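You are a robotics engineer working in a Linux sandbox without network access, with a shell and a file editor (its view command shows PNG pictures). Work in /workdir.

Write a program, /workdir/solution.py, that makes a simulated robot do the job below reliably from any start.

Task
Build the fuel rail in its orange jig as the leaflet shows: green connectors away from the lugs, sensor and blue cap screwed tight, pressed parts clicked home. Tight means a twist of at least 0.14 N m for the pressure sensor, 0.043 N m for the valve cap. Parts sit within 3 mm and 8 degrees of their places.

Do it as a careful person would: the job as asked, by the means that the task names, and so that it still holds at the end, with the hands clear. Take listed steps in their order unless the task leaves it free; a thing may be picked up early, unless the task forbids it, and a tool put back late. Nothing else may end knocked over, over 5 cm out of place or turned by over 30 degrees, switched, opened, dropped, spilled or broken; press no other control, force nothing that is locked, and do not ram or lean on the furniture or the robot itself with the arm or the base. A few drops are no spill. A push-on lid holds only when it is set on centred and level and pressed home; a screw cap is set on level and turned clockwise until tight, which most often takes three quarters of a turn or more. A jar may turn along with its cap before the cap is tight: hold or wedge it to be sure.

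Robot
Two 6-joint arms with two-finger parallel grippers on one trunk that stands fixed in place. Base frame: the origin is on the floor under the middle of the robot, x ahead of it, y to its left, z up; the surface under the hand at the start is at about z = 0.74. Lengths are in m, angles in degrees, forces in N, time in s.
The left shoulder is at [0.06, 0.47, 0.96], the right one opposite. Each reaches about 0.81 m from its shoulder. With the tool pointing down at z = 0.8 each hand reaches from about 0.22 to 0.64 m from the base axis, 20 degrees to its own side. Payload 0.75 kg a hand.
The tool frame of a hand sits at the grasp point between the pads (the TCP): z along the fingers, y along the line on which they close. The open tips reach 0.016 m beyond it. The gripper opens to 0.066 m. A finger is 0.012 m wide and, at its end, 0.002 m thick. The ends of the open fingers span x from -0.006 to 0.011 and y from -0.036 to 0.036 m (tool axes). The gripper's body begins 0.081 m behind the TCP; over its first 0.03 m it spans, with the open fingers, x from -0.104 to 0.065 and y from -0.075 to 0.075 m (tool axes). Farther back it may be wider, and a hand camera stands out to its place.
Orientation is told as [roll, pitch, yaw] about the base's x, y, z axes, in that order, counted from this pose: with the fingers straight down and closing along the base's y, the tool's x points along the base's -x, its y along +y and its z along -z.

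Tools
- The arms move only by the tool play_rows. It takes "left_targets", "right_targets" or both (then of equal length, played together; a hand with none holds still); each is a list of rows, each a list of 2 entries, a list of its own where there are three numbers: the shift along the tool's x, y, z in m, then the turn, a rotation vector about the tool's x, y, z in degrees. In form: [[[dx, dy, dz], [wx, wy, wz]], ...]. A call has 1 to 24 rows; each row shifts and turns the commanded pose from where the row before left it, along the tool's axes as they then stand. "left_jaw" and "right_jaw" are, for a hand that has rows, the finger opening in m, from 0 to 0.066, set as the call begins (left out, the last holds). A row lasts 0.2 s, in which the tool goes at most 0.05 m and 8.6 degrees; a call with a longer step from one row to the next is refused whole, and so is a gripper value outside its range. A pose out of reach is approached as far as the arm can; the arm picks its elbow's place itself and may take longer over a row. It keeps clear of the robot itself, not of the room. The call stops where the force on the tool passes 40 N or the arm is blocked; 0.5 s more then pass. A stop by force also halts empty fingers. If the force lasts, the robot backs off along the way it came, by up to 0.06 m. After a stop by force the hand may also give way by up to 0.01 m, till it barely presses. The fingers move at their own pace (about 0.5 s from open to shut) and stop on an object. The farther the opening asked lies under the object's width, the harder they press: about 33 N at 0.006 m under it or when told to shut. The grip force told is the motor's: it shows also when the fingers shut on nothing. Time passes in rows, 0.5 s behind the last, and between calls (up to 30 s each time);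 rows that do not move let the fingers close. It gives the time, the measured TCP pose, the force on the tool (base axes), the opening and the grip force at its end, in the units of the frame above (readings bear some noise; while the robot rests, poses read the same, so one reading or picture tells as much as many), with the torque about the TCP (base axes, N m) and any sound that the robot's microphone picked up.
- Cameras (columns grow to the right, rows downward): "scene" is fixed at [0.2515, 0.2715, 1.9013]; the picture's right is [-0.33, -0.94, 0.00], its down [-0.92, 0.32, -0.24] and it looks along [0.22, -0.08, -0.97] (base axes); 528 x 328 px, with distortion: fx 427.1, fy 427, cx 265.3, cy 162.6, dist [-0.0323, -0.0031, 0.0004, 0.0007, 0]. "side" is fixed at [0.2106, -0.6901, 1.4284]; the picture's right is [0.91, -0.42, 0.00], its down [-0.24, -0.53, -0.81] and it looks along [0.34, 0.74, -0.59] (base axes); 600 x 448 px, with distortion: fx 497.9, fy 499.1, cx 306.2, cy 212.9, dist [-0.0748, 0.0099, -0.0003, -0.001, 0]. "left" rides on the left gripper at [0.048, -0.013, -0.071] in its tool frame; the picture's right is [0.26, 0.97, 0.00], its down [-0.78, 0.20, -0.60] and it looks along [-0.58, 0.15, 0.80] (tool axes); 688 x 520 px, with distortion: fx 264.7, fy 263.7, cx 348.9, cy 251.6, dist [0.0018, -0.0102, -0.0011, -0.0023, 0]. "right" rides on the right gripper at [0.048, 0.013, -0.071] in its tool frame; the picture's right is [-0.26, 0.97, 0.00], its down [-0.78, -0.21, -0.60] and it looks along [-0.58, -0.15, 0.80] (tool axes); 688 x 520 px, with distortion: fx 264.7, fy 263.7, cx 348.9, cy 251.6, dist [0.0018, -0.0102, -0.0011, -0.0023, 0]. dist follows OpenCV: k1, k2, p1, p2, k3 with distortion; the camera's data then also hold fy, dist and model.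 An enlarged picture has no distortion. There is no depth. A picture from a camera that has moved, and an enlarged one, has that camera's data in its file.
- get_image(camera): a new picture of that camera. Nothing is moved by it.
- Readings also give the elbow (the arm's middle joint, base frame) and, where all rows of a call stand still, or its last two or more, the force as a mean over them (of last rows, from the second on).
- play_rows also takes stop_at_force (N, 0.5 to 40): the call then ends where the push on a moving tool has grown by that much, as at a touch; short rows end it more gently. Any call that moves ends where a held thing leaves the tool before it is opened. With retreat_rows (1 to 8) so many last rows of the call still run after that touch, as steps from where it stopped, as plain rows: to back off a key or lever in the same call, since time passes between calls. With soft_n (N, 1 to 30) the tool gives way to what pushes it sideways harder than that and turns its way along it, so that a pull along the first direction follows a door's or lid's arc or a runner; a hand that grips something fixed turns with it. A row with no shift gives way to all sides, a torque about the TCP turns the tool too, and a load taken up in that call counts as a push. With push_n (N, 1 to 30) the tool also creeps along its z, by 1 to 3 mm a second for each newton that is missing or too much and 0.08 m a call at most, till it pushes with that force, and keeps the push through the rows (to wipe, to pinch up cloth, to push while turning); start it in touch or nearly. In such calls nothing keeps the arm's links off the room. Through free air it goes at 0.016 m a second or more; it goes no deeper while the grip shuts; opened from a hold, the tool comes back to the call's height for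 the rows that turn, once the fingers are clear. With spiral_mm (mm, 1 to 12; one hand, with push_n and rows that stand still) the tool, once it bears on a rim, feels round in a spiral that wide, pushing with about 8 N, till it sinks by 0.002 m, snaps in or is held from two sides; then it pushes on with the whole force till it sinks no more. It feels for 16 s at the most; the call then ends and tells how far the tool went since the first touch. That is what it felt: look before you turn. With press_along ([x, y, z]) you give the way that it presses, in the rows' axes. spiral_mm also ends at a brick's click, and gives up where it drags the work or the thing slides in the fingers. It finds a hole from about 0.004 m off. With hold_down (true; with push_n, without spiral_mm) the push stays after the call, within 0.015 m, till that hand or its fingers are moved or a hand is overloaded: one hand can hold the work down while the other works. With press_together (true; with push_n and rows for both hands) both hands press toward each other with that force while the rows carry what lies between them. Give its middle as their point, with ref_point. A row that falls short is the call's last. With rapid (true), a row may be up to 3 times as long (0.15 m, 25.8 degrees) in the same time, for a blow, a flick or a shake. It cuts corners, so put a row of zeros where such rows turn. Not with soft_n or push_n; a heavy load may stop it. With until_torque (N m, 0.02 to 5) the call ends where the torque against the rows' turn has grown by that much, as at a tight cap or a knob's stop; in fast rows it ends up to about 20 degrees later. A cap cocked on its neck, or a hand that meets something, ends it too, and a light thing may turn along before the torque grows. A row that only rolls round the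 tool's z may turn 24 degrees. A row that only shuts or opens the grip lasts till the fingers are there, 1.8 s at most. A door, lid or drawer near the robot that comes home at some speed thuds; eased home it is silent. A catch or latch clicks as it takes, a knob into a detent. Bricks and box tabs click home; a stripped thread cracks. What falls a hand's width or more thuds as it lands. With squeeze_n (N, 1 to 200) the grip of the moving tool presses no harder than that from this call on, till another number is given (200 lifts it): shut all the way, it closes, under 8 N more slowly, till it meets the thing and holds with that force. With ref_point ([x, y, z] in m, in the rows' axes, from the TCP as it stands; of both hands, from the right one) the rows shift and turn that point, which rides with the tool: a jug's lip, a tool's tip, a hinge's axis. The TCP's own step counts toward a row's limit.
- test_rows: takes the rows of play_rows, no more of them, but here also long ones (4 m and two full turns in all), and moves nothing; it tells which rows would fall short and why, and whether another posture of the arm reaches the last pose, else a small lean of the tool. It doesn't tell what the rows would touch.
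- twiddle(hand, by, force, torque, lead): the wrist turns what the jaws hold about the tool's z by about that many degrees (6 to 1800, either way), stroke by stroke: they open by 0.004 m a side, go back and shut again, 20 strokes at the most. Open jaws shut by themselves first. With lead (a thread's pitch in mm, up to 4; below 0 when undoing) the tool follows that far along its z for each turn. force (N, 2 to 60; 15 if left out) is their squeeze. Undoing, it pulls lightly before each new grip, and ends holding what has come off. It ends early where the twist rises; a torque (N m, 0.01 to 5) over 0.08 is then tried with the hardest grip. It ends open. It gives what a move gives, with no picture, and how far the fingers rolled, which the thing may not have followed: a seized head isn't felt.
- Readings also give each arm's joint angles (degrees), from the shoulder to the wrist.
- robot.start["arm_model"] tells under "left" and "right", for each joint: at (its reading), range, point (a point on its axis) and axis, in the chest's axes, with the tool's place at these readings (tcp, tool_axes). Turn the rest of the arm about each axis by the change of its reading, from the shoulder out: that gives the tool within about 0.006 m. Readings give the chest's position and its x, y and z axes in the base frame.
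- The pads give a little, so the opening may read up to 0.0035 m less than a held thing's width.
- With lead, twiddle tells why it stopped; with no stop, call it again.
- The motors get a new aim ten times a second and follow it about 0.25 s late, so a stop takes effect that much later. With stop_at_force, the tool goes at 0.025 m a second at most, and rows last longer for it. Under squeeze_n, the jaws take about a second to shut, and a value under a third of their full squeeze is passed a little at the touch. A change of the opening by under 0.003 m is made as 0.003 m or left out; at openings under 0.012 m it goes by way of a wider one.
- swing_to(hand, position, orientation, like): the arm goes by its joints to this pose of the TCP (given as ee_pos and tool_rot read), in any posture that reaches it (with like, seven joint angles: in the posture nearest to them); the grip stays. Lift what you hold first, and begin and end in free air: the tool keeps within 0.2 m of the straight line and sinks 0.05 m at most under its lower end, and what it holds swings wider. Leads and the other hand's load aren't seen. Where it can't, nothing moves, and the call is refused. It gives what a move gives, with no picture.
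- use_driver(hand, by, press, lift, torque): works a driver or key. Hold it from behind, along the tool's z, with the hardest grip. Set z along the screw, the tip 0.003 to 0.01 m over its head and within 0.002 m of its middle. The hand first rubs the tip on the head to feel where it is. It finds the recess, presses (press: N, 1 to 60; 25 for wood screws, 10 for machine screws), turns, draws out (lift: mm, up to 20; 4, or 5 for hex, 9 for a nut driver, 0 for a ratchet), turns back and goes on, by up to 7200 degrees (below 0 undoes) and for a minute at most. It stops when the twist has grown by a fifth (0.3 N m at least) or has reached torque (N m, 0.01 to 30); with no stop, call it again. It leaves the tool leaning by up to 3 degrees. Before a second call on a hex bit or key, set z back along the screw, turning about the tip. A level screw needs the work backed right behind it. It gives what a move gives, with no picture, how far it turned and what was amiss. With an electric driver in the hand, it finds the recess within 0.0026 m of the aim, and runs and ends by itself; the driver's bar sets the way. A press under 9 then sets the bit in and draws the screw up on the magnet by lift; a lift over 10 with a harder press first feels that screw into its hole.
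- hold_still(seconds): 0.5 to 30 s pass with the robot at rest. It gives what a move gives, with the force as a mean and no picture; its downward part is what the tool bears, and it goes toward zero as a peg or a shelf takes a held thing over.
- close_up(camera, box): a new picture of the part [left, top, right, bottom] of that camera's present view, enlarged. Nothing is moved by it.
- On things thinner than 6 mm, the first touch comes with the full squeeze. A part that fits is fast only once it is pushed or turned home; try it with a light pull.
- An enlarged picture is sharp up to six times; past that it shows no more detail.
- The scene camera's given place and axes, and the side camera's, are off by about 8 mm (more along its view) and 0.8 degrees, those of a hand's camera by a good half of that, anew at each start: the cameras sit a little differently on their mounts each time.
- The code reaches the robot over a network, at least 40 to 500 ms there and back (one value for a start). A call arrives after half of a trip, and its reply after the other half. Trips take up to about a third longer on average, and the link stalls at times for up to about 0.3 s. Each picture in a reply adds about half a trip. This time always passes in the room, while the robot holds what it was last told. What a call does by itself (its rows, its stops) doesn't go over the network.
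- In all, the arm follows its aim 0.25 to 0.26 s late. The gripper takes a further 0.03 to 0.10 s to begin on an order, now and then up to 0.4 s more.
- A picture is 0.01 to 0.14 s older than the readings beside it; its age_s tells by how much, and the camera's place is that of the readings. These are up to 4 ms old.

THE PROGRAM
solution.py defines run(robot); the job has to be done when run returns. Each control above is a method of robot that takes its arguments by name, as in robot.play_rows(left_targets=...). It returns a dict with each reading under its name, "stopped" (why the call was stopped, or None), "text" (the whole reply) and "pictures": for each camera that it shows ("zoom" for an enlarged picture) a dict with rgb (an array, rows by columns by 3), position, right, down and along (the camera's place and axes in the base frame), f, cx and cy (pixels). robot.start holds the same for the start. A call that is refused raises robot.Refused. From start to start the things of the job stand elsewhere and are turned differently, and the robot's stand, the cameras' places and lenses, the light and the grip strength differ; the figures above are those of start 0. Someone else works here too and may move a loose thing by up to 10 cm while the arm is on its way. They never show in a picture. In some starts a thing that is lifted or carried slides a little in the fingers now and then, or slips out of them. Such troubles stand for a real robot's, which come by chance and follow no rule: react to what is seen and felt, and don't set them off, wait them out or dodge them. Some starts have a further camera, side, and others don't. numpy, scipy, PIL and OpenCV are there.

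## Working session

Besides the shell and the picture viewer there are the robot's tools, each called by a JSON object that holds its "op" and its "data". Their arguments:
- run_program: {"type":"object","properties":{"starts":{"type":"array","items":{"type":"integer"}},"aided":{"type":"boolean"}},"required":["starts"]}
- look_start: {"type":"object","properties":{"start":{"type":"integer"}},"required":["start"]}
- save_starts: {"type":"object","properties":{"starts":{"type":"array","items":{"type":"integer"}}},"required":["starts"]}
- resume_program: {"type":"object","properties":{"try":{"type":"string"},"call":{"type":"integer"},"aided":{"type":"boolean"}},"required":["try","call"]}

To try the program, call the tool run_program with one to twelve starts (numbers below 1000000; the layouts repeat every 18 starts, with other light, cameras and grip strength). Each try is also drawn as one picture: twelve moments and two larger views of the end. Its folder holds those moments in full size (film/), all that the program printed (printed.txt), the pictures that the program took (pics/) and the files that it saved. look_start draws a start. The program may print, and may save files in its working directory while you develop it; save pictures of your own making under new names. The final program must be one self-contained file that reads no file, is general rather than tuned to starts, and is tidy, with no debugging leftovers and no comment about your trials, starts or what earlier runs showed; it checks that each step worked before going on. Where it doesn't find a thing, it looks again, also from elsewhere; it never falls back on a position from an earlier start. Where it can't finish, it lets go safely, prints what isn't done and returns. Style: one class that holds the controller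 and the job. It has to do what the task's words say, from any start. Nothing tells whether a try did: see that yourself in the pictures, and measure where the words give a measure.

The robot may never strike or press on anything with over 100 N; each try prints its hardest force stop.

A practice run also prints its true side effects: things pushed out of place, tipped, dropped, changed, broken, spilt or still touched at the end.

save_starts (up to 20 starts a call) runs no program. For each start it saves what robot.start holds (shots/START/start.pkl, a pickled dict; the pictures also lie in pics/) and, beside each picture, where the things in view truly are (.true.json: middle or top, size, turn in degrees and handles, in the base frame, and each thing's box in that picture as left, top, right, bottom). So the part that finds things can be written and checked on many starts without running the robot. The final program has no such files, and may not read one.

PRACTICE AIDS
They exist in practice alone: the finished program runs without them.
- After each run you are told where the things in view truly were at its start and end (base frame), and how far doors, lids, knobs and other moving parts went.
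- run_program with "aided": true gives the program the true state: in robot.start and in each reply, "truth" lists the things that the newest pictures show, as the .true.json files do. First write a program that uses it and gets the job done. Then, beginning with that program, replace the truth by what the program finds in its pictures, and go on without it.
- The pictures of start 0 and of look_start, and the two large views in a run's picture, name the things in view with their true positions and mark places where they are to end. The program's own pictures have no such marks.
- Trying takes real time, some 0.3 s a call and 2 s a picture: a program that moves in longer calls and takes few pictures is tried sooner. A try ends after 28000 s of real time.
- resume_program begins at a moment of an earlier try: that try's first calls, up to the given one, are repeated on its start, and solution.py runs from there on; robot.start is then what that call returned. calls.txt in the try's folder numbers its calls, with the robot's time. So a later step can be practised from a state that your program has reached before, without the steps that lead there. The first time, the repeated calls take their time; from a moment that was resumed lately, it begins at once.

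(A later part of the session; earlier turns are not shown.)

```bash
cd /workdir; cat src/d_control.py
```

```text
# ---------------------------------------------------------------- controller and job

PICTURE = np.array([688.0, 520.0])
MAP_CORNER, MAP_SIZE = np.array([-1000, -700]), (1500, 2000)
ARM_DOUBT = np.r_[60, 60, 8, np.array([0.5, 0.5, 4, 2, 1, 1, 4, 3, 4]) * DEG, 0.5, 0.4, 0.7, np.array([0.3] * 3) * DEG]
POSE_NOISE = scatter(0.3, 0.08)
SAG = np.array([0, 0.225, 0.13, 1.0, 0.6, 1.0]) * DEG
FRICTION = np.array([0.15, 0.7, 0.33, 0.25, 0.25, 0.25]) * DEG
OPEN = 66.0
WEIGHTS = {'rail': 4.0}
SQUEEZES = {}
KEYED, LYING = ('rail', 'injector'), ('injector', 'sensor', 'bush')
HANDING, SETTING = 2.5, 3.5
COUNTS = {'injector': 4, 'ring': 4, 'nozzle cap': 4, 'bush': 2}
LIKELY, SURE = 0.45, 0.55


def leaflet():
    """The steps in their order: what goes where, how far it has to go in, and the drawing and pose of its host."""
    def step(kind, host, x, y, entry, seat):
        return Record(kind=kind, host=host, seat=host[1] @ shift(x, y, seat), depth=entry - seat, done=False)

    rail = DRAWINGS['rail'], RAIL_SEAT
    injectors = [step('injector', rail, x, 0, 32, 21) for x in CUPS]
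    nozzles = [(DRAWINGS['injector'], injector.seat) for injector in injectors]
    return [step('rail', (FIXTURE, np.eye(4)), 0, 0, 39, 26), step('inlet cap', rail, 179, 0, 58, 43),
            step('damper', rail, 93, 0, 28, 14), step('valve cap', rail, -93, 0, 36, 27),
            step('sensor', rail, 0, 0, 28, 18.2), *[step('bush', rail, x, 25, 10, 2) for x in (-93, 93)], *injectors,
            *[step('ring', nozzle, 0, 0, 78.3, 55) for nozzle in nozzles],
            *[step('nozzle cap', nozzle, 0, 0, 78.3, 65) for nozzle in nozzles]]


class FuelRailJob:
    """Calibrates both arms on the jig, finds the parts and builds them in, in the leaflet's order."""

    def __init__(self, robot):
        self.robot, self.reading = robot, robot.start
        self.rng = np.random.default_rng(0)
        self.base = shift(z=-TABLE_HEIGHT)
        self.fixed, self.barred = [], np.zeros(MAP_SIZE, np.uint8)
        self.parts = [Record(kind=kind, drawing=shape, weight=WEIGHTS.get(kind, 0.2), pose=None, last=None, fitted=False)
                      for kind, shape in DRAWINGS.items() for _ in range(COUNTS.get(kind, 1))]
        self.steps, self.maps = leaflet(), {}
        self.arms = [self.new_arm(name, side) for name, side in SIDES.items()]

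    # ------------------------------------------------------------ readings and calibration

    def new_arm(self, name, side):
        shoulder = shift(*np.round(np.array(self.reading['chest position']) * 1000) + [60, -470 * side, 0])
        arm = Record(name=name, side=side, shoulder=shoulder, errors=np.zeros(18), doubt=np.diag(ARM_DOUBT ** 2),
                     sightings=[], bias=np.zeros((2, 6)), grey=np.full(3, 128.0), held=None, jaw=OPEN)
        self.read(arm)
        arm.command = arm.told
        arm.camera = arm.told_camera = inverse(shoulder @ links(side, arm.q)[-1]) @ \
            self.camera_pose(self.reading['pictures'][name])
        return arm

    @staticmethod
    def camera_pose(picture):
        axes = Rotation.from_matrix(np.c_[picture['right'], picture['down'], picture['along']]).as_matrix()
        return frame(axes, np.array(picture['position']) * 1000)

    def read(self, arm):
        """Takes the newest readings; the tool's pose is told more finely than the joints, so both are used."""
        name = arm.name
        rotation = Rotation.from_euler('xyz', self.reading[name + '_tool_rot'], degrees=True).as_matrix()
        arm.told = frame(rotation @ FINGERS_DOWN, np.array(self.reading[name + '_ee_pos']) * 1000)
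        q = np.delete(self.reading[name + '_joint angles'], 2) * DEG
        frames = arm.shoulder @ links(arm.side, q)
        weights = np.repeat([0.0075, 1], 3)
        slopes = adjoint(frame(frames[-1, :3, :3].T, 0)) @ jacobian(arm.side, frames, frames[-1, :3, 3])
        arm.q = q + np.linalg.lstsq(np.vstack([slopes * weights[:, None], np.eye(6)]),
                                    np.r_[difference(frames[-1], arm.told) * weights, np.zeros(6)], rcond=None)[0]
        arm.opening = self.reading[name + '_grip_width'] * 1000

    def call(self, control, **arguments):
        self.reading = getattr(self.robot, control)(**arguments)
        for arm in self.arms:
            self.read(arm)
        return self.reading

    def frames(self, arm, q):
        """The true frames of the joints and the tool at these joint readings."""
        frames = self.base @ arm.shoulder @ nudge(arm.errors[:6]) @ links(arm.side, q + arm.errors[6:12])
        frames[-1] = frames[-1] @ nudge(arm.errors[12:])
        return frames

    def pose(self, arm, q=None):
        return self.frames(arm, arm.q if q is None else q)[-1]

    def shoulder(self, arm):
        return self.frames(arm, arm.q)[0, :3, 3]

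    def joints(self, arm, poses):
        """The joint readings that truly bring the tool to these poses, and whether the arm can take them."""
        root = self.base @ arm.shoulder @ nudge(arm.errors[:6])
        q, reached = joints_for(arm.side, inverse(root) @ poses @ inverse(nudge(arm.errors[12:])))
        q = q - arm.errors[6:12]
        return q, reached & ((q > JOINT_LIMITS[0]) & (q < JOINT_LIMITS[1])).all(-1)

    def camera_slopes(self, arm, q):
        """The camera's pose, and how it changes with each of the arm's errors."""
        frames = self.frames(arm, q)
        camera = frames[-1] @ arm.camera
        slopes = np.c_[adjoint(inverse(camera) @ self.base @ arm.shoulder @ nudge(arm.errors[:6])),
                       adjoint(frame(camera[:3, :3].T, 0)) @ jacobian(arm.side, frames, camera[:3, 3]),
                       adjoint(inverse(arm.camera))]
        return camera, slopes

    def calibrate(self, arm, rounds):
        """Fits the arm's errors to all its sightings of the jig, trusting those less that stand out."""
        for _ in range(rounds):
            normal, pull = np.diag(ARM_DOUBT ** -2.0), -arm.errors / ARM_DOUBT ** 2
            for sighting in arm.sightings:
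                camera, slopes = self.camera_slopes(arm, sighting.q)
                miss = difference(camera, sighting.camera)
                weight = sighting.weight / (1 + (rounds == 1) * miss @ sighting.weight @ miss / 30)
                normal += slopes.T @ weight @ slopes
                pull += slopes.T @ weight @ miss
            arm.doubt = np.linalg.inv(normal)
            arm.errors = arm.errors + arm.doubt @ pull

    # ------------------------------------------------------------ pictures

    def picture(self, arm, points=None, zoom=1.0, middle=PICTURE / 2):
        """A view from the arm's camera, enlarged round a pixel, or round points of the world as far as they fit."""
        if points is not None:
            in_camera = carried(inverse(self.pose(arm) @ arm.camera), np.reshape(points, (-1, 3)))
            pixels = project(self.lenses[arm.name], in_camera)
            middle = (pixels.min(0) + pixels.max(0)) / 2
            zoom = np.clip((PICTURE / (np.ptp(pixels, axis=0) + 1)).min(), 1, zoom)
        corner = np.clip(middle - PICTURE / zoom / 2, 0, PICTURE - PICTURE / zoom)
        box = np.r_[corner, corner + PICTURE / zoom].round().tolist()
        return self.view_of(arm, self.robot.close_up(camera=arm.name, box=box)['pictures']['zoom'])

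    def view_of(self, arm, shot):
        tool = inverse(arm.shoulder) @ self.camera_pose(shot) @ inverse(arm.told_camera)
        view = Record(arm=arm, q=joints_for(arm.side, tool)[0], opening=arm.opening, focal=shot['f'],
                      centre=np.array([shot['cx'], shot['cy']]), masked=np.ones(shot['rgb'].shape[:2], np.uint8))
        view.pose = self.pose(arm, view.q) @ arm.camera
        view.masked[4:-4, 4:-4] = 0
        for side in (1, -1):
            for k in range(len(FINGER) - 1):
                corners = carried(inverse(arm.camera), finger_corners(side, arm.opening, FINGER[k:k + 2]))
                fill(view.masked, project(view, corners), 1)
        view.masked = cv2.dilate(view.masked, np.ones((7, 7), np.uint8))
        pixels = np.argwhere(view.masked[::12, ::12] == 0) * 12
        spots = on_level(view, pixels[:, ::-1], 0.0)
        on_table = (self.heights(spots, 20) == 0) & self.on_bench(spots)
        if on_table.sum() > 150:
            arm.grey = np.median(shot['rgb'][tuple(pixels[on_table].T)], axis=0) + 1.0
        view.tones = tones_of(shot['rgb'], arm.grey)
        return view

    def on_bench(self, points, margin=0.0):
        x, y, _ = np.moveaxis(carried(inverse(self.base), points), -1, 0)
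        return (x > 200 + margin) & (x < 820 - margin) & (abs(y) < 690 - margin)

    def find_camera(self, arm):
        """Finds where the camera sits on its hand from the fingers' edges at three openings."""
        shots = []
        for opening in (OPEN, 45.0, 24.0):
            self.grip(arm, opening)
            view = self.picture(arm, carried(self.pose(arm), (0, 0, 5)), 2.2)
            view.masked[4:-4, 4:-4] = 0
            shots.append((view, fingertip_drawing(arm.opening)))
        doubt, best = scatter(3.5, 0.5), None
        to_camera = adjoint(inverse(arm.told_camera))
        for view, fingers in shots[:2] * 2:
            view.pose = arm.told_camera
            at_middle = adjoint(shift(*-fingers.middle) @ arm.told_camera)
            pose = search(view, fingers, np.eye(4), at_middle @ doubt @ at_middle.T, self.rng)
            fits = []
            for other, drawn in shots:
                other.pose = arm.told_camera
                at_middle = adjoint(shift(*-drawn.middle) @ arm.told_camera)
                fits.append(refine([other], drawn, pose, at_middle @ scatter(3.5, 0.3) @ at_middle.T,
                                   (5, 3, 2, 1.5, 1.2), expected=np.eye(4)))
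            score = np.mean([fit.score for fit in fits])
            if best is None or score > best.score:
                evidence = sum(fit.evidence for fit in fits) + to_camera.T @ np.linalg.inv(doubt) @ to_camera * 1e-3
                step = np.linalg.solve(evidence, sum(fit.evidence @ difference(pose, fit.pose) for fit in fits))
                best = Record(score=score, pose=pose @ nudge(step))
            if best.score > 0.7:
                break
        arm.camera = inverse(best.pose) @ arm.told_camera
        return best.score

    def sight_jig(self, view, doubt=None):
        """Looks for the jig in a view; where it is found, the view's pose and the arm's calibration are mended."""
        arm = view.arm
        view.pose, slopes = self.camera_slopes(arm, view.q)
        to_middle = adjoint(shift(*-FIXTURE.middle) @ view.pose)
        if doubt is None:
            doubt = to_middle @ (slopes @ arm.doubt @ slopes.T + 4 * POSE_NOISE) @ to_middle.T
        blockers = self.blockers()
        for attempt in range(3):
            start = np.eye(4)
            if attempt or np.trace(doubt[:3, :3]) > 3:
                start = search(view, FIXTURE, start, doubt * (1 + attempt), self.rng, blockers)
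            fit = refine([view], FIXTURE, start, doubt * 9, (2, 1.5, 1, 1, 0.8), blockers, np.eye(4))
            if fit.count < 60:
                break
            if fit.score > 0.66:
                view.pose = inverse(fit.pose) @ view.pose
                to_camera = adjoint(view.pose)
                doubt = np.linalg.inv(to_camera.T @ fit.evidence @ to_camera + np.linalg.inv(scatter(50, 10)))
                arm.sightings.append(Record(q=view.q, camera=view.pose, weight=np.linalg.inv(doubt + POSE_NOISE)))
                self.calibrate(arm, 3 if len(arm.sightings) < 5 else 1)
                return True
        return False

    # ------------------------------------------------------------ room to move

    def blockers(self, but=None):
        return [(part.drawing, part.pose) for part in self.parts if part is not but and part.pose is not None]

    def heights(self, points, margin, but=None):
        """The height of the highest thing within a margin of each point."""
        things = self.fixed + self.blockers(but)
        state = b''.join(pose.round(1).tobytes() for _, pose in things)
        if state not in self.maps:
            heights = self.barred.copy()
            hulls = [carried(pose, hull) for shape, pose in things for hull in shape.hulls]
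            for hull in sorted(hulls, key=lambda corners: corners[:, 2].max()):
                fill(heights, hull[:, :2] - MAP_CORNER, int(np.clip(hull[:, 2].max().round(), 0, 255)))
            self.maps = dict(list(self.maps.items())[-1:] + [(state, {0: heights})])
        maps = self.maps[state]
        if margin not in maps:
            outline_kind = cv2.MORPH_ELLIPSE if margin < 8 else cv2.MORPH_RECT
            maps[margin] = cv2.dilate(maps[0], cv2.getStructuringElement(outline_kind, (2 * margin + 1,) * 2))
        cells = np.clip((points[..., :2] - MAP_CORNER).round().astype(int), 0, np.array(MAP_SIZE[::-1]) - 1)
        return maps[margin][cells[..., 1], cells[..., 0]]

    def headroom(self, poses, points, margin, but=None):
        """How high the lowest of some points that ride with the tool stays over what lies under it."""
        spots = points @ np.swapaxes(poses[..., :3, :3], -1, -2) + poses[..., None, :3, 3]
        heights = self.heights(spots, margin, but)
        return (spots[..., 2] - np.where(heights == 255, 330, heights)).min(-1)

    def riders(self, arm):
        """Points on the hand and on what it holds."""
        points = [fingers(max(arm.jaw, arm.opening))[::3], HAND_SKIN[::2]]
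        if arm.held:
            points.append(carried(arm.held.in_hand, arm.held.drawing.skin))
        return np.vstack(points)

    # ------------------------------------------------------------ motion

    def yielding(self, arm, q, force, point):
        """How far the joints give under a force at a point of the tool frame."""
        frames = self.frames(arm, q)
        return jacobian(arm.side, frames, carried(frames[-1], point))[:3].T @ force / JOINT_STIFFNESS

    def lag(self, arm, q, way):
        """How far the joints stay off their aim after moving one way (1, -1) or while they rest (0)."""
        sag = SAG * weight_torques(arm.side, q)
        if arm.held:
            sag = sag + self.yielding(arm, q, (0, 0, -arm.held.weight), arm.held.in_hand[:3, 3])
        return sag - way * (FRICTION + [0, 0.3, 0, 0, 0, 0] * abs(sag)) + arm.bias[0] + way * arm.bias[1]

    def send(self, arm, aims, **options):
        """Plays joint aims as rows; tells whether they ran through."""
        poses, last = [], arm.command
        for aim in aims:
            pose = arm.shoulder @ links(arm.side, aim)[-1]
            step = difference(last, pose)
            count = int(max(np.linalg.norm(step[:3]) / 49, np.linalg.norm(step[3:]) / (8.5 * DEG))) + 1
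            poses += [last @ nudge(step * (k + 1) / count) for k in range(count)]
            last = pose
        self.heard = ''
        for batch in np.array_split(poses, (len(poses) + 23) // 24):
            steps = [difference(a, b) for a, b in zip([arm.command, *batch], batch)]
            rows = [[(step[:3] / 1000).tolist(), (step[3:] / DEG).tolist()] for step in steps]
            reply = self.call('play_rows', **{arm.name + '_targets': rows, arm.name + '_jaw': arm.jaw / 1000},
                              **options)
            self.heard += reply['text']
            arm.command = batch[-1]
            if reply['stopped'] or np.linalg.norm(arm.command[:3, 3] - arm.told[:3, 3]) > 45:
                self.anchor(arm)
                return False
        return True

    def anchor(self, arm):
        """Orders the arm to where it is, so that its commanded pose is known."""
        aim = arm.q - self.lag(arm, arm.q, 0)
        arm.command = arm.shoulder @ links(arm.side, aim)[-1]
        angles = Rotation.from_matrix(arm.command[:3, :3] @ FINGERS_DOWN).as_euler('xyz', degrees=True)
        self.call('swing_to', hand=arm.name, position=(arm.command[:3, 3] / 1000).tolist(),
                  orientation=angles.tolist(), like=np.insert(aim / DEG, 2, 0).tolist())

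    def overloaded(self, arm, q):
        return arm.held is not None and shoulder_load(q, arm.held.weight) > SHOULDER_LIFTS + 0.25

    def spared(self, arm, path):
        """Far out, the shoulder holds a heavy load but can't raise it: there the elbow has to make the height."""
        eased = [arm.q]
        for q in path:
            if q[1] < eased[-1][1] and self.overloaded(arm, eased[-1]):
                wanted, held = self.frames(arm, q), np.r_[q[0], eased[-1][1], q[2:]]
                for _ in range(4):
                    elbow, wrist = self.frames(arm, held)[[2, 4], :3, 3]
                    held[2] += (wrist[2] - wanted[4, 2, 3]) / np.linalg.norm((wrist - elbow)[:2])
                    held[2] = max(held[2], JOINT_LIMITS[0, 2] + 5 * DEG)
                q = self.joints(arm, shift(*(self.frames(arm, held)[4, :3, 3] - wanted[4, :3, 3])) @ wanted[-1])[0]
                q[1] = held[1]
            eased.append(q)
        return eased[1:]

    def drive(self, arm, path, exact=False):
        """Takes the joints along a path, leading each by its friction, and leaves them where they don't creep."""
        aims, last, way = [], arm.q, np.zeros(6)
        for q in self.spared(arm, path):
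            way = np.clip(way + (q - last) / (0.03 * DEG), -1, 1)
            aims.append(q - self.lag(arm, q, way))
            last = q
        moved = abs(last - arm.q) > 0.25 * DEG
        arrived = self.send(arm, aims + aims[-1:] * (2 if exact else 1) + [last - self.lag(arm, last, 0)])
        if arrived and exact:
            miss = np.clip(arm.q - last, -0.4 * DEG, 0.4 * DEG) * moved
            arm.bias += 0.1 * np.array([miss, miss * way])
        return arrived

    def straight(self, arm, start, goal, step):
        """The joint path along a straight line of the tool."""
        way = difference(start, goal)
        count = int(max(np.linalg.norm(way[:3]) / step, np.linalg.norm(way[3:]) / (min(step / 4, 7) * DEG))) + 1
        return list(self.joints(arm, np.array([start @ nudge(way * (k + 1) / count) for k in range(count)]))[0])

    def move(self, arm, goal, step=20.0, exact=False):
        return self.drive(arm, self.straight(arm, self.pose(arm), goal, step), exact)

    def crossing(self, arm, start, goal, count):
        """The joint path from one pose to another; the rail is kept level on it, by turning about the wrist."""
        path = np.linspace(*self.joints(arm, np.array([start, goal]))[0], count + 1)
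        if not arm.held or arm.held.kind != 'rail':
            return list(path)
        wrists = np.array([self.pose(arm, q) for q in path]) @ shift(z=-HAND)
        up = wrists[:, :3, :3] @ arm.held.in_hand[:3, 2]
        wrists[1:-1, :3, :3] = (Rotation.from_rotvec(np.cross(up, (0, 0, 1))).as_matrix() @ wrists[:, :3, :3])[1:-1]
        return list(self.joints(arm, wrists @ shift(z=HAND))[0])

    def route(self, arm, goal):
        """The joint path up, across as low as is safe, and down to a pose, and how much headroom it lacks."""
        start, riders = self.pose(arm), self.riders(arm)
        level, lack = min(start[2, 3], goal[2, 3]), 0.0
        for _ in range(8):
            level += np.clip(lack + 2, 8, 60) * (lack > 0)
            tops = [shift(z=max(level - pose[2, 3], 0)) @ pose for pose in (start, goal)]
            probes = np.array([self.pose(arm, q) for q in self.spared(arm, self.crossing(arm, *tops, 20))])
            steps = np.array([difference(u, v) for u, v in zip(probes, probes[1:])])
            length = np.linalg.norm(steps[:, :3], axis=1).sum()
            lack = min(22, 8 + length / 8) - self.headroom(probes, riders, 20).min()
            if lack <= 0:
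                break
        pace = 0.6 if arm.held and arm.held.kind == 'rail' else 1.0
        count = int(max(length / 42, np.linalg.norm(steps[:, 3:], axis=1).sum() / (7.8 * DEG)) / pace) + 1
        path = self.straight(arm, start, tops[0], 35 * pace) if tops[0][2, 3] > start[2, 3] else []
        path += self.crossing(arm, *tops, count)[1:]
        if tops[1][2, 3] > goal[2, 3]:
            path += self.straight(arm, tops[1], goal, 30 * pace)
        before = path[-2] if len(path) > 1 else arm.q
        return path[:-1] + [0.75 * path[-1] + 0.25 * before, path[-1]], lack

    def travel(self, arm, goal, exact=False, alone=True):
        """Goes to a pose after the other arm has made room; a stop by the joints' friction is tried again."""
        if alone:
            self.park(self.other(arm))
        for _ in range(4):
            if self.drive(arm, self.route(arm, goal)[0], exact):
                return True
            if arm.held and not self.holds(arm):
                break
        return False

    def grip(self, arm, opening, **options):
        arm.jaw = opening
        still = [[[0, 0, 0], [0, 0, 0]]]
        self.call('play_rows', **{arm.name + '_targets': still, arm.name + '_jaw': opening / 1000}, **options)

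    def park(self, arm):
        pose = self.base @ frame(FINGERS_DOWN, (250, -600 * arm.side, TABLE_HEIGHT + 270))
        if np.linalg.norm(self.pose(arm)[:3, 3] - pose[:3, 3]) > 40:
            self.travel(arm, pose, alone=False)

    def other(self, arm):
        return self.arms[arm is self.arms[0]]

    def facing(self, arm, point, distance, turns, aside=-0.12):
        """Tool poses, turned as given, from which the camera sees a point just past the fingertips."""
        poses = np.array(turns)
        poses[..., :3, 3] = point - poses[..., :3, :3] @ (arm.camera[:3, 3] + distance * unit(np.array([aside, 0, 1])))
        return poses
```

```bash
cd /workdir; cat src/e_setup.py src/f_find.py
```

```text
    # ------------------------------------------------------------ getting ready

    def find_jig(self, arm):
        """Looks along the bench for the jig, and makes its frame that of the work."""
        for x, y, yaw in ((450, 0, 0), (450, 150, 0), (400, -100, 30), (520, 100, -30), (350, 300, 0)):
            turned_hand = self.base @ turn('z', yaw * DEG) @ turn('y', -8 * DEG) @ frame(FINGERS_DOWN, 0)
            spot = carried(self.base, (x, -y * arm.side, TABLE_HEIGHT))
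            pose = self.facing(arm, spot, 330, turned_hand)
            self.travel(arm, pose)
            view = self.picture(arm)
            guess = jig_guess(view)
            if guess.score < 0.2:
                continue
            before, self.base = self.base, inverse(guess.pose) @ self.base
            if not self.fixed:
                if self.sight_jig(view, scatter((12, 12, 10), (3, 3, 2.5))):
                    self.fixed = [(FIXTURE, np.eye(4))]
                    return True
            else:
                view.pose = inverse(guess.pose) @ view.pose
                found = self.sight_jig(view, scatter((12, 12, 10), (3, 3, 2.5)))
                if found:
                    self.base = before
                    self.calibrate(arm, 4)
                    return True
            self.base = before
        return False

    def study_jig(self, arm, count):
        """Looks at the jig from the poses that teach most about the arm's errors."""
        for _ in range(2 * count):
            if len(arm.sightings) >= count:
                break
            yaw, heading = self.rng.uniform(-np.pi, np.pi, (2, 300))
            turns = turn('z', heading) @ turn('x', self.rng.uniform(0, 45, 300) * DEG) @ turn('z', yaw)
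            spots = np.c_[self.rng.uniform(-230, 230, 300), np.zeros((300, 2))]
            poses = self.facing(arm, spots, 230, turns @ frame(FINGERS_DOWN, 0))
            q, reached = self.joints(arm, poses)
            reached &= (self.headroom(poses, self.riders(arm), 40) > 60) & (abs(q[:, 3]) < 100 * DEG)
            gains = []
            for option in q[reached][:50]:
                slopes = self.camera_slopes(arm, option)[1]
                gain = np.linalg.slogdet(slopes @ arm.doubt @ slopes.T + POSE_NOISE)[1]
                gains.append(gain - 0.5 * abs(option - arm.q).max())
            self.travel(arm, poses[reached][np.argmax(gains)])
            self.sight_jig(self.picture(arm))

    def get_ready(self):
        self.lenses = {name: Record(focal=shot['f'], centre=np.array([shot['cx'], shot['cy']]))
                       for name, shot in self.reading['pictures'].items()}
        for arm in self.arms:
            self.anchor(arm)
        for arm in self.arms:
            self.travel(arm, self.base @ frame(FINGERS_DOWN, (330, -330 * arm.side, TABLE_HEIGHT + 230)))
            self.find_camera(arm)
            self.grip(arm, OPEN)
            if not self.find_jig(arm):
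                return False
            behind = carried(self.base, block(inverse(self.base)[0, 3] + 170, 1300, -900, 900, 0, 1))
            fill(self.barred, behind[:, :2] - MAP_CORNER, 255)
            self.maps = {}
            self.study_jig(arm, 8)
        return True

    # ------------------------------------------------------------ finding the parts

    def ground(self, point):
        """The height of what a loose part at this point rests on: the table or the plate of the jig."""
        return 8.0 if abs(point[0]) < 215 and abs(point[1] - 9) < 49 else 0.3

    def map_clutter(self, views):
        """Bars the back of the bench where no view shows it bare; the leaflet there leans away from its foot."""
        cell, size = 4.0, (215, 400)
        to_base, corner = inverse(self.base @ shift(z=TABLE_HEIGHT)), np.array([140.0, -800.0])
        bare = np.zeros(size[::-1], bool)
        for view in views:
            light, a, b = np.moveaxis(view.tones, -1, 0)
            odd = ((light > 0.25) | (np.hypot(a, b) > 0.25)) & (silhouette(view, self.fixed) == 0)
            seen_from = Record(**{**vars(view), 'pose': to_base @ view.pose})
            odd, shown = plan_view(seen_from, np.float32(odd), 0.0, corner, size, cell)
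            odd = cv2.morphologyEx(np.uint8(shown & (odd > 0.5)), cv2.MORPH_CLOSE, square(5)) | ~shown
            bare |= shown & (cv2.morphologyEx(odd, cv2.MORPH_OPEN, square(9)) == 0)
        x = corner[0] + cell * np.arange(size[0])
        barred = np.maximum.accumulate((~bare & (x > to_base[0, 3] + 170)) | (x > 810), axis=1)
        heights = np.uint8(np.minimum(barred * (15 + 2 * cell * np.cumsum(barred, axis=1)), 255))
        heights[:, 0] = 200
        to_map = shift(*-MAP_CORNER) @ inverse(to_base) @ shift(*corner) @ np.diag([cell, cell, 1, 1])
        self.barred = cv2.warpAffine(heights, to_map[:2, [0, 1, 3]], MAP_SIZE[::-1], flags=cv2.INTER_NEAREST,
                                     borderMode=cv2.BORDER_REPLICATE)
        self.maps = {}

    def in_the_open(self, point):
        column, row = (point[:2] - MAP_CORNER).astype(int)
        return bool(self.on_bench(point)) and self.barred[row, column] == 0

    def guesses(self, kind, view, pixel):
        """The least misfit, and the likeliest poses, of a resting part whose mark is at this pixel."""
        shape, mark = DRAWINGS[kind], MARKS[kind][1]
        slid = []
        for pose in resting_turns(kind):
            lowest, anchor = carried(pose, shape.corners)[:, 2].min(), carried(pose, mark)
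            spot = on_level(view, pixel, anchor[2] - lowest)
            spot = on_level(view, pixel, anchor[2] - lowest + self.ground(spot))
            slid.append(slide(view, shape, shift(*(spot - anchor)) @ pose, 6))
        misfits, poses = zip(*sorted(slid, key=lambda guess: guess[0]))
        standing = [pose for pose in poses[3:] if abs(pose[2, 2]) > 0.99 and kind != 'rail']
        return misfits[0] + 0.4 * (1 - showing(view, shape, poses[0])), list(poses[:3]) + standing

    def recognise(self, kind, view, guesses, views):
        """The best fit, in all the views, that grows from guesses made in one of them."""
        shape, best, blockers = DRAWINGS[kind], Record(merit=0.0), self.fixed + self.blockers()
        for guess in guesses:
            doubt = self.rest_doubt(guess, 3)
            pose = refine([view], shape, guess, doubt, (3, 2, 1.5), self.fixed).pose
            others = [other for other in views if showing(other, shape, pose) > 0.2]
            fit = refine(others, shape, pose, doubt, (4, 3, 2, 1.5, 1, 1), self.fixed, guess)
            share, count = agreement(others, shape, fit.pose, blockers)
            fit.merit = share * min(1, 0.55 + 0.3 * count) - 0.01 * fit.stray
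            best = max(best, fit, key=lambda option: option.merit)
        return best

    @staticmethod
    def rest_doubt(pose, height):
        """How far a resting part may be from a guess: one that stands is level, one that lies may lean."""
        standing = abs(pose[2, 2]) > 0.99
        doubt = scatter((3, 3, 0.3), (0.3, 0.3, 5)) if standing else scatter((3, 3, height), 7)
        to_part = adjoint(frame(pose[:3, :3].T, 0))
        return to_part @ doubt @ to_part.T

    def candidates(self, kind, views):
        """The patches in the views that may be a part of this kind, the best first."""
        paint, _, least, _ = MARKS[kind]
        found, screened = [], []
        for view in views:
            size = min(np.linalg.norm(on_level(view, PICTURE / 2, 10.0) - view.pose[:3, 3]) / view.focal, 2.0)
            found += [Record(view=view, pixel=pixel, spot=on_level(view, pixel, 12.0), size=min(area / least, 4))
                      for pixel, area in patches(view, paint, self.blockers(), size) if least < area < 12 * least]
        for patch in sorted(found, key=lambda option: -option.size * self.rng.uniform(1, 1.1)):
            near = [other.misfit for other in screened if np.linalg.norm(other.spot - patch.spot) < 15]
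            if len(near) < 3 and min(near, default=1) > 0.3 and len(screened) < 100 and self.in_the_open(patch.spot):
                patch.misfit, patch.guesses = self.guesses(kind, patch.view, patch.pixel)
                screened.append(patch)
        return sorted([patch for patch in screened if patch.misfit < 0.8], key=lambda option: option.misfit)

    def find_parts(self, views):
        """Gives the parts whose places aren't known the best fits in these views."""
        def take(fit, least):
            if lost and fit.merit > least:
                middle = carried(fit.pose, DRAWINGS[kind].middle)
                if all(np.linalg.norm(carried(pose, shape.middle) - middle) > 8 for shape, pose in self.blockers()):
                    lost.pop().pose = fit.pose

        for view in views:
            view.distances = edge_distances(view.tones)
        for kind in MARKS:
            lost, fits = [part for part in self.parts if part.kind == kind and part.pose is None], []
            for patch in self.candidates(kind, views) if lost else []:
                column, row = np.int32(patch.pixel)
                if lost and len(fits) < 16 and not silhouette(patch.view, self.blockers())[row, column]:
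                    fits.append(self.recognise(kind, patch.view, patch.guesses, views))
                    take(fits[-1], SURE)
            for doubtful in sorted(fits, key=lambda option: -option.merit):
                take(doubtful, LIKELY)

    def scan(self, around=None, reach=2000.0):
        """Views that show the bench, or the part of it round a point, twice over."""
        grid = np.meshgrid(np.arange(240, 790, 20), np.arange(-670, 680, 20), TABLE_HEIGHT)
        cells = carried(self.base, np.stack(grid, -1).reshape(-1, 3))
        wanted = 2.0 * (np.linalg.norm(cells - (0 if around is None else around), axis=1) < reach)
        nearest = np.argmin([np.linalg.norm(cells - self.shoulder(arm), axis=1) for arm in self.arms], axis=0)
        views = []
        for k, arm in enumerate(self.arms):
            for _ in range(8):
                own = np.flatnonzero((nearest == k) & (wanted > 0))
                if (wanted[own] ** 2).sum() < min(60, reach / 5) or arm.held:
                    break
                lean, heading, yaw = self.rng.uniform((0, -np.pi, -np.pi), (35 * DEG, np.pi, np.pi), (500, 3)).T
                turns = turn('z', heading) @ turn('x', lean) @ turn('z', yaw) @ frame(FINGERS_DOWN, 0)
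                poses = self.facing(arm, cells[self.rng.choice(own, 500)], 340, turns, -0.25)
                q, usable = self.joints(arm, poses)
                usable &= (self.headroom(poses, self.riders(arm), 30) > 30) & (abs(q[:, 3]) < 90 * DEG)
                cameras = poses[usable] @ arm.camera
                sight = cells - cameras[:, None, :3, 3]
                pixels = project(self.lenses[arm.name], sight @ cameras[:, :3, :3])
                shown = (abs(pixels - (344, 128)) < (325, 112)).all(-1) & (unit(sight)[..., 2] < -0.72)
                gains = shown @ (wanted ** 2 * np.where(nearest == k, 1, 0.5)) / (4 + abs(q[usable] - arm.q).max(1))
                self.travel(arm, poses[usable][gains.argmax()])
                wanted = np.maximum(wanted - shown[gains.argmax()], 0)
                views += [self.picture(arm, zoom=1.8, middle=(x, 0)) for x in (0, PICTURE[0])]
        return views

    def survey(self, around=None, reach=2000.0):
        views = self.scan(around, reach)
        for view in views:
            self.sight_jig(view)
        if around is None:
            self.map_clutter(views)
        self.find_parts(views)

    def follow(self, view, shape, pose, doubt, blockers):
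        """The fit of a drawing that is expected near a pose; it is searched for more widely if it isn't there."""
        view.distances = edge_distances(view.tones)
        best, scale = Record(merit=-1.0), view.focal / np.linalg.norm(carried(pose, shape.middle) - view.pose[:3, 3])
        for spread in (0, 2, 12):
            start = search(view, shape, pose, doubt * spread, self.rng, blockers) if spread else pose
            fit = refine([view], shape, start, doubt * max(spread / 2, 1), (0.8 * scale, 0.5 * scale, 3, 2, 1.5, 1.5),
                         blockers, pose)
            fit.merit = agreement([view], shape, fit.pose, blockers)[0] - 0.003 * spread
            best = max(best, fit, key=lambda option: option.merit)
            if best.merit > 0.62:
                break
        return best

    def framing(self, part, pose, margin):
        """Points that frame a part, or the middle of a long one, with a margin."""
        corners = part.drawing.corners
        low, high = np.maximum(corners.min(0), -80) - margin, np.minimum(corners.max(0), 80) + margin
        return carried(pose, block(*np.c_[low, high].ravel()))

    def examine(self, arm, part):
        """Mends a resting part's pose from a close view; tells whether it was there."""
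        view = self.picture(arm, self.framing(part, part.pose, 8), 3)
        fit = self.follow(view, part.drawing, part.pose, self.rest_doubt(part.pose, 0.8),
                          self.fixed + self.blockers(part))
        if fit.merit > LIKELY:
            part.pose = fit.pose
        return fit.merit > LIKELY

    @staticmethod
    def grip_doubt(part, adrift):
        """How far a held part may be from where it is thought to be, in a hand whose own place is this uncertain."""
        to_middle = adjoint(shift(*-part.drawing.middle) @ inverse(part.in_hand) @ shift(PAD_X, 0, BITES[0][0]))
        return to_middle @ (scatter((0.6, 0.3, 1.0), (1.5, 4.0, 2.0)) + scatter(adrift, 0)) @ to_middle.T

    def examine_held(self, arm, view):
        """Mends the pose of the part in the hand; tells whether it was seen."""
        part, tool = arm.held, view.pose @ inverse(arm.camera)
        fit = self.follow(view, part.drawing, tool @ part.in_hand, self.grip_doubt(part, 0.0), [])
        if fit.merit > LIKELY:
            part.in_hand = inverse(tool) @ fit.pose
        return fit.merit > LIKELY
```

```bash
cd /workdir; cat src/g_handle.py src/h_fit.py
```

```text
    # ------------------------------------------------------------ choosing grasps

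    def effort(self, arm, poses, openings, part):
        """How awkward and how tight tool poses are; infinite where the arm or the hand has no room."""
        lean, (q, usable) = np.pi - slant(poses), self.joints(arm, poses)
        usable &= lean < 52 * DEG
        stretched = (shoulder_load(q, part.weight) > SHOULDER_LIFTS) * (1 + np.maximum(8 - q[:, 2] / 8 / DEG, 0) ** 2)
        cost, openings = np.where(usable, 2 * lean + strain(q) + stretched, np.inf), np.broadcast_to(openings, len(q))
        for opening in np.unique(openings[usable]):
            rows = usable & (openings == opening)
            for margin, price in ((1, np.inf), (3, 1.5), (6, 0.4)):
                cost[rows] += np.where(self.headroom(poses[rows], fingers(opening), margin, part) < 0.8, price, 0)
            room = self.headroom(poses[rows], HAND_SKIN, 8, part)
            cost[rows] += np.where(room < 6, np.inf, np.maximum(25 - room, 0) / 25)
        return cost

    def delivery_effort(self, arm, poses):
        """The effort of taking what the arm holds to these tool poses."""
        cost = self.effort(arm, poses, grasps_of(arm.held.kind).openings[arm.held.grasp], arm.held)
        if self.overloaded(arm, arm.q):
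            cost[self.joints(arm, poses)[0][:, 1] < arm.q[1] + 0.5 * DEG] = np.inf
        return cost

    @staticmethod
    def askew(kind, leans):
        """The drawback of fitting a part whose axis leans against the hand's."""
        return 0.0 if kind == 'rail' else np.where(abs(leans) < 41 * DEG, (leans / (12 * DEG)) ** 2, np.inf)

    def fitting_efforts(self, part, seat):
        """For each arm and grasp, the effort of fitting the part with it."""
        grasps = grasps_of(part.kind)
        drawbacks = np.where(grasps.ends == TOP, grasps.drawbacks + self.askew(part.kind, grasps.leans), np.inf)
        costs, rows = np.array([drawbacks, drawbacks]), np.isfinite(drawbacks)
        for arm, cost in zip(self.arms, costs):
            cost[rows] += self.effort(arm, seat @ inverse(grasps.poses[rows]), grasps.openings[rows], part)
            if part.kind not in KEYED:
                np.minimum.at(cost, grasps.families, cost.copy())
                cost[:] = cost[grasps.families]
        return costs

    def picking_efforts(self, part, pose, fitting):
        """For each arm and grasp, the effort of picking the part up at a pose and of all that has to follow."""
        grasps, costs = grasps_of(part.kind), []
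        poses, stands = pose @ inverse(grasps.poses), (part.kind not in LYING) & (abs(grasps.leans) < 41 * DEG)
        for arm, own, other in zip(self.arms, fitting, fitting[::-1]):
            too_far = shoulder_load(self.joints(arm, poses)[0], part.weight) > SHOULDER_LIFTS
            handing = np.where((grasps.ends == FOOT) & (abs(grasps.leans) > 55 * DEG), HANDING + other.min(), np.inf)
            setting = SETTING + np.where(stands | (part.kind == 'rail'), 0, HANDING) + fitting.min()
            costs.append(self.effort(arm, poses, grasps.openings, part) + grasps.drawbacks +
                         np.where(too_far, setting + SETTING, np.min([own, handing, setting], axis=0)))
        return np.array(costs)

    def plan_meeting(self, giver, fitting):
        """The other arm's best grasp on what the giver holds, its effort, and where the giver should hold it out."""
        part, taker, best = giver.held, self.other(giver), Record(cost=np.inf)
        grasps, costs = grasps_of(part.kind), fitting[self.arms.index(taker)].copy()
        takes, rows = part.in_hand @ inverse(grasps.poses), np.argsort(costs)[:150]
        for opening in np.unique(grasps.openings[rows]):
            same = rows[grasps.openings[rows] == opening]
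            points = np.vstack([fingers(opening), fingers(opening - 9), HAND_SKIN[::2]])
            points = points @ np.swapaxes(takes[same, :3, :3], 1, 2) + takes[same, None, :3, 3]
            gaps = distance_from(hand_hulls(giver.opening + 3), points).min(1)
            costs[same] += np.where(gaps > 1.5, 4 / np.maximum(gaps, 1.5), np.inf)
        lean, heading, yaw = self.rng.uniform((0, -np.pi, -np.pi), (80 * DEG, np.pi, np.pi), (4000, 3)).T
        spots = carried(self.base, self.rng.uniform((290, -90, 80), (460, 90, 190), (4000, 3)) + (0, 0, TABLE_HEIGHT))
        poses = shift(*spots.T) @ turn('z', heading) @ turn('x', lean) @ turn('z', yaw) @ frame(FINGERS_DOWN, 0)
        for grasp in rows[np.argsort(costs[rows])[:8]]:
            cost, hands = costs[grasp] + spots[:, 2] / 150, ((giver, poses), (taker, poses @ takes[grasp]))
            for arm, options in hands:
                q, usable = self.joints(arm, options)
                cost = cost + np.where(usable, strain(q) + 0.3 * (np.pi - slant(options)) ** 4, np.inf)
            for k in np.argsort(cost)[:20]:
                if cost[k] < best.cost and all(self.headroom(options[k], self.riders(arm), 30) > 25
                                               for arm, options in hands):
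                    best = Record(cost=cost[k], grasp=grasp, pose=poses[k], fitting=costs[grasp])
        return best

    def plan_setting(self, arm, fitting):
        """A free place on the table for what the arm holds, from which it is best taken further."""
        part, count = arm.held, 20000
        tilts = (90,) if part.kind in LYING else (0,) if part.kind in ('rail', 'ring') else (0, 90, 180)
        spins = {'rail': 360, 'injector': 180, 'sensor': 60}.get(part.kind, 15)
        rests = np.array([turn('y', tilt * DEG) @ turn('z', spin * DEG) for tilt in tilts
                          for spin in range(0, 360, spins)])
        rests[:, 2, 3] = 0.3 - (part.drawing.corners @ rests[:, 2, :3].T).min(0)
        hands = rests @ inverse(part.in_hand)
        awry = abs(hands[:, 2, 1]) + np.where(np.pi - slant(hands) < 52 * DEG, 0, 9)
        rests = rests[awry < awry.min() + 0.1]
        spots = np.c_[self.rng.uniform(240, 700, count), self.rng.normal(0, 260, count), np.zeros(count)]
        poses = shift(*(carried(self.base, spots) * (1, 1, 0)).T) @ turn('z', self.rng.uniform(0, 2 * np.pi, count)) @ \
            rests[self.rng.integers(len(rests), size=count)]
        q, usable = self.joints(arm, poses @ inverse(part.in_hand))
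        usable &= (strain(q) < 4) & (q[:, 1] > (arm.q[1] if self.overloaded(arm, arm.q) else -np.pi))
        poses, swings = poses[usable][:2500], abs(q - arm.q).max(1)[usable][:2500]
        points = part.drawing.skin[::3] @ np.swapaxes(poses[:, :3, :3], 1, 2) + poses[:, None, :3, 3]
        free = ((self.heights(points, 22) == 0) & self.on_bench(points, 30)).all(1)
        poses = poses[free]
        costs = self.delivery_effort(arm, poses @ inverse(part.in_hand)) / 2 + swings[free]
        rows = [k for k in np.argsort(costs + self.rng.uniform(0, 1.2, len(costs)))[:40] if np.isfinite(costs[k])]
        rows.sort(key=lambda k: costs[k] + self.picking_efforts(part, poses[k], fitting).min())
        return next((pose for pose in poses[rows]
                     if self.route(arm, shift(z=20) @ pose @ inverse(part.in_hand))[1] < 8), None)

    # ------------------------------------------------------------ handling

    def holds(self, arm):
        return arm.held is not None and arm.opening > grasps_of(arm.held.kind).widths[arm.held.grasp] - 6

    def standoff(self, arm, pose, part):
        """A pose back along the tool's axis, with room for the hand, from which the camera sees the work."""
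        poses = pose @ shift(z=-np.arange(50, 130, 10))
        return poses[np.argmax(self.headroom(poses, self.riders(arm), 5, part) > 6)]

    def close_on(self, arm, part, grasp, pose):
        """Comes in along the tool's axis and shuts the fingers on a part; gives its pose in the hand, if it is there."""
        grasps = grasps_of(part.kind)
        arm.jaw, planned = grasps.openings[grasp], grasps.poses[grasp]
        goal = pose @ inverse(planned)
        near = goal @ shift(z=-30)
        if self.drive(arm, self.straight(arm, self.pose(arm), near, 20) + self.straight(arm, near, goal, 6), True):
            spot = carried(inverse(planned), (PAD_X, 0, BITES[0][0]))
            miss = carried(inverse(self.pose(arm)) @ pose, spot) - carried(planned, spot)
            self.grip(arm, 0.0, squeeze_n=SQUEEZES.get(part.kind, 200))
            if -6 < arm.opening - grasps.widths[grasp] < 2.5:
                return shift(*miss * (1, 0, 1)) @ planned
        self.grip(arm, grasps.openings[grasp])
        self.move(arm, self.pose(arm) @ shift(z=-40), 12)
        return None

    def let_go(self, arm, back=40):
        """Opens the fingers and draws them back along their axis."""
        part, arm.held = arm.held, None
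        self.grip(arm, grasps_of(part.kind).openings[part.grasp])
        self.move(arm, self.pose(arm) @ shift(z=-back), 12)

    def pick(self, part, fitting):
        """Picks a part up with the grasp that suits what follows, after a close look at it."""
        grasps, arm = grasps_of(part.kind), None
        for _ in range(4):
            costs, poses = self.picking_efforts(part, part.pose, fitting), part.pose @ inverse(grasps.poses)
            if arm:
                swings = np.arccos(np.clip(((poses[:, :3, :3] * self.pose(arm)[:3, :3]).sum((1, 2)) - 1) / 2, -1, 1))
                costs += 0.7
                costs[self.arms.index(arm)] += np.minimum(swings, 0.7) - 0.7
            index, grasp = np.unravel_index(costs.argmin(), costs.shape)
            if np.isinf(costs.min()):
                return
            if arm is self.arms[index] and swings[grasp] < 0.7:
                break
            arm = self.arms[index]
            arm.jaw = min(grasps.openings[grasp] + 20, OPEN)
            self.travel(arm, self.standoff(arm, poses[grasp], part))
            if not self.examine(arm, part):
                part.last, part.pose = part.pose, None
                return
        in_hand = self.close_on(arm, part, grasp, part.pose)
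        if in_hand is not None:
            arm.held, part.in_hand, part.grasp, part.last, part.pose = part, in_hand, grasp, part.pose, None
            self.move(arm, shift(z=30) @ self.pose(arm), 8)

    def put_down(self, arm, fitting):
        part, pose = arm.held, self.plan_setting(arm, fitting)
        if pose is None:
            pose = part.last
        if self.travel(arm, shift(z=20) @ pose @ inverse(part.in_hand)) and self.holds(arm):
            self.examine_held(arm, self.picture(arm, self.framing(part, self.pose(arm) @ part.in_hand, 8), 3))
            self.move(arm, pose @ inverse(part.in_hand), 4, True)
            part.pose = pose
            self.let_go(arm)

    def hand_over(self, giver, meeting):
        """The giver holds the part out by its foot, and the other hand takes it by its top."""
        part, taker = giver.held, self.other(giver)
        grasps = grasps_of(part.kind)
        if not (self.travel(giver, meeting.pose) and self.holds(giver)):
            return
        pose = self.pose(giver) @ part.in_hand
        goal, taker.jaw = pose @ inverse(grasps.poses[meeting.grasp]), min(grasps.openings[meeting.grasp] + 20, OPEN)
        self.travel(taker, goal @ shift(z=-130), alone=False)
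        self.move(taker, goal @ shift(z=-50), 30)
        view = self.picture(taker, self.framing(part, pose, 8), 3)
        fit = self.follow(view, part.drawing, pose, self.grip_doubt(part, 1.0),
                          [(fingertip_drawing(giver.opening), self.pose(giver))])
        in_hand = self.close_on(taker, part, meeting.grasp, fit.pose) if fit.merit > LIKELY else None
        if in_hand is None:
            self.move(taker, goal @ shift(z=-130), 30)
            return
        self.let_go(giver, 110)
        taker.held, part.in_hand, part.grasp = part, in_hand, meeting.grasp

    # ------------------------------------------------------------ fitting

    def seat_poses(self, arm, step):
        """The tool poses at which the held part is in its seat, and the effort of each."""
        part = arm.held
        poses = step.seat @ (SPINS[:1] if part.kind in KEYED else SPINS) @ inverse(part.in_hand)
        grasps, lean = grasps_of(part.kind), np.pi - slant(part.in_hand)
        drawback = grasps.drawbacks[part.grasp] + self.askew(part.kind, lean)
        return poses, self.delivery_effort(arm, poses) + (drawback if grasps.ends[part.grasp] == TOP else np.inf)

    def take_aim(self, arm, step):
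        """Holds the part just over its seat and looks at both; gives the seat's pose as this arm has to reckon it."""
        part, (poses, costs) = arm.held, self.seat_poses(arm, step)
        seat = poses[np.argmin(costs + 0.1 * abs(self.joints(arm, poses)[0] - arm.q).max(1))] @ part.in_hand
        shape, host = step.host
        on_host, above = inverse(host) @ seat, shift(z=step.depth + 9)
        if not (self.travel(arm, above @ seat @ inverse(part.in_hand)) and self.holds(arm)):
            return None
        for _ in range(3):
            pose = self.pose(arm) @ part.in_hand
            view = self.picture(arm, np.vstack([self.framing(part, pose, 8), self.framing(part, seat, 14)]),
                                1.0 if part.kind == 'rail' else 2.5)
            if not self.examine_held(arm, view):
                return None
            pose = view.pose @ inverse(arm.camera) @ part.in_hand
            if part.kind != 'rail':
                to_middle = adjoint(shift(*-shape.middle) @ on_host)
                doubt = to_middle @ scatter((0.8, 0.8, 0.3), 0.3 if shape is DRAWINGS['rail'] else 2.0) @ to_middle.T
                others = [thing for thing in self.blockers() if not np.allclose(thing[1], host, atol=3)]
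                fit = self.follow(view, shape, host, doubt, others + [(part.drawing, pose)])
                seat = frame(seat[:3, :3], (fit.pose @ on_host)[:3, 3]) if fit.merit > LIKELY else seat
            miss = difference(above @ seat, pose)
            if np.linalg.norm(miss[:2]) < 3 and np.linalg.norm(miss[3:]) < 3 * DEG:
                break
            self.move(arm, above @ seat @ inverse(part.in_hand), 8)
        return seat

    def fetch(self, step):
        """Gets a part for a step into a hand that can fit it; gives that arm."""
        fitting = None
        for _ in range(10):
            arm = next((arm for arm in self.arms if arm.held), None)
            loose = [part for part in self.parts if part.kind == step.kind and not part.fitted]
            fitting = self.fitting_efforts(loose[0], step.seat) if fitting is None else fitting
            if arm is None:
                known = [part for part in loose if part.pose is not None]
                if not known:
                    return None
                self.pick(min(known, key=lambda part: self.picking_efforts(part, part.pose, fitting).min()), fitting)
            elif not self.holds(arm):
                return None
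            else:
                own = self.seat_poses(arm, step)[1].min()
                if own < fitting.min() + SETTING + 1:
                    return arm
                meeting = self.plan_meeting(arm, fitting) if grasps_of(step.kind).ends[arm.held.grasp] == FOOT else None
                if meeting and meeting.cost < np.inf and meeting.fitting < fitting.min() + SETTING + 2:
                    self.hand_over(arm, meeting)
                else:
                    self.put_down(arm, fitting)
        return None
```

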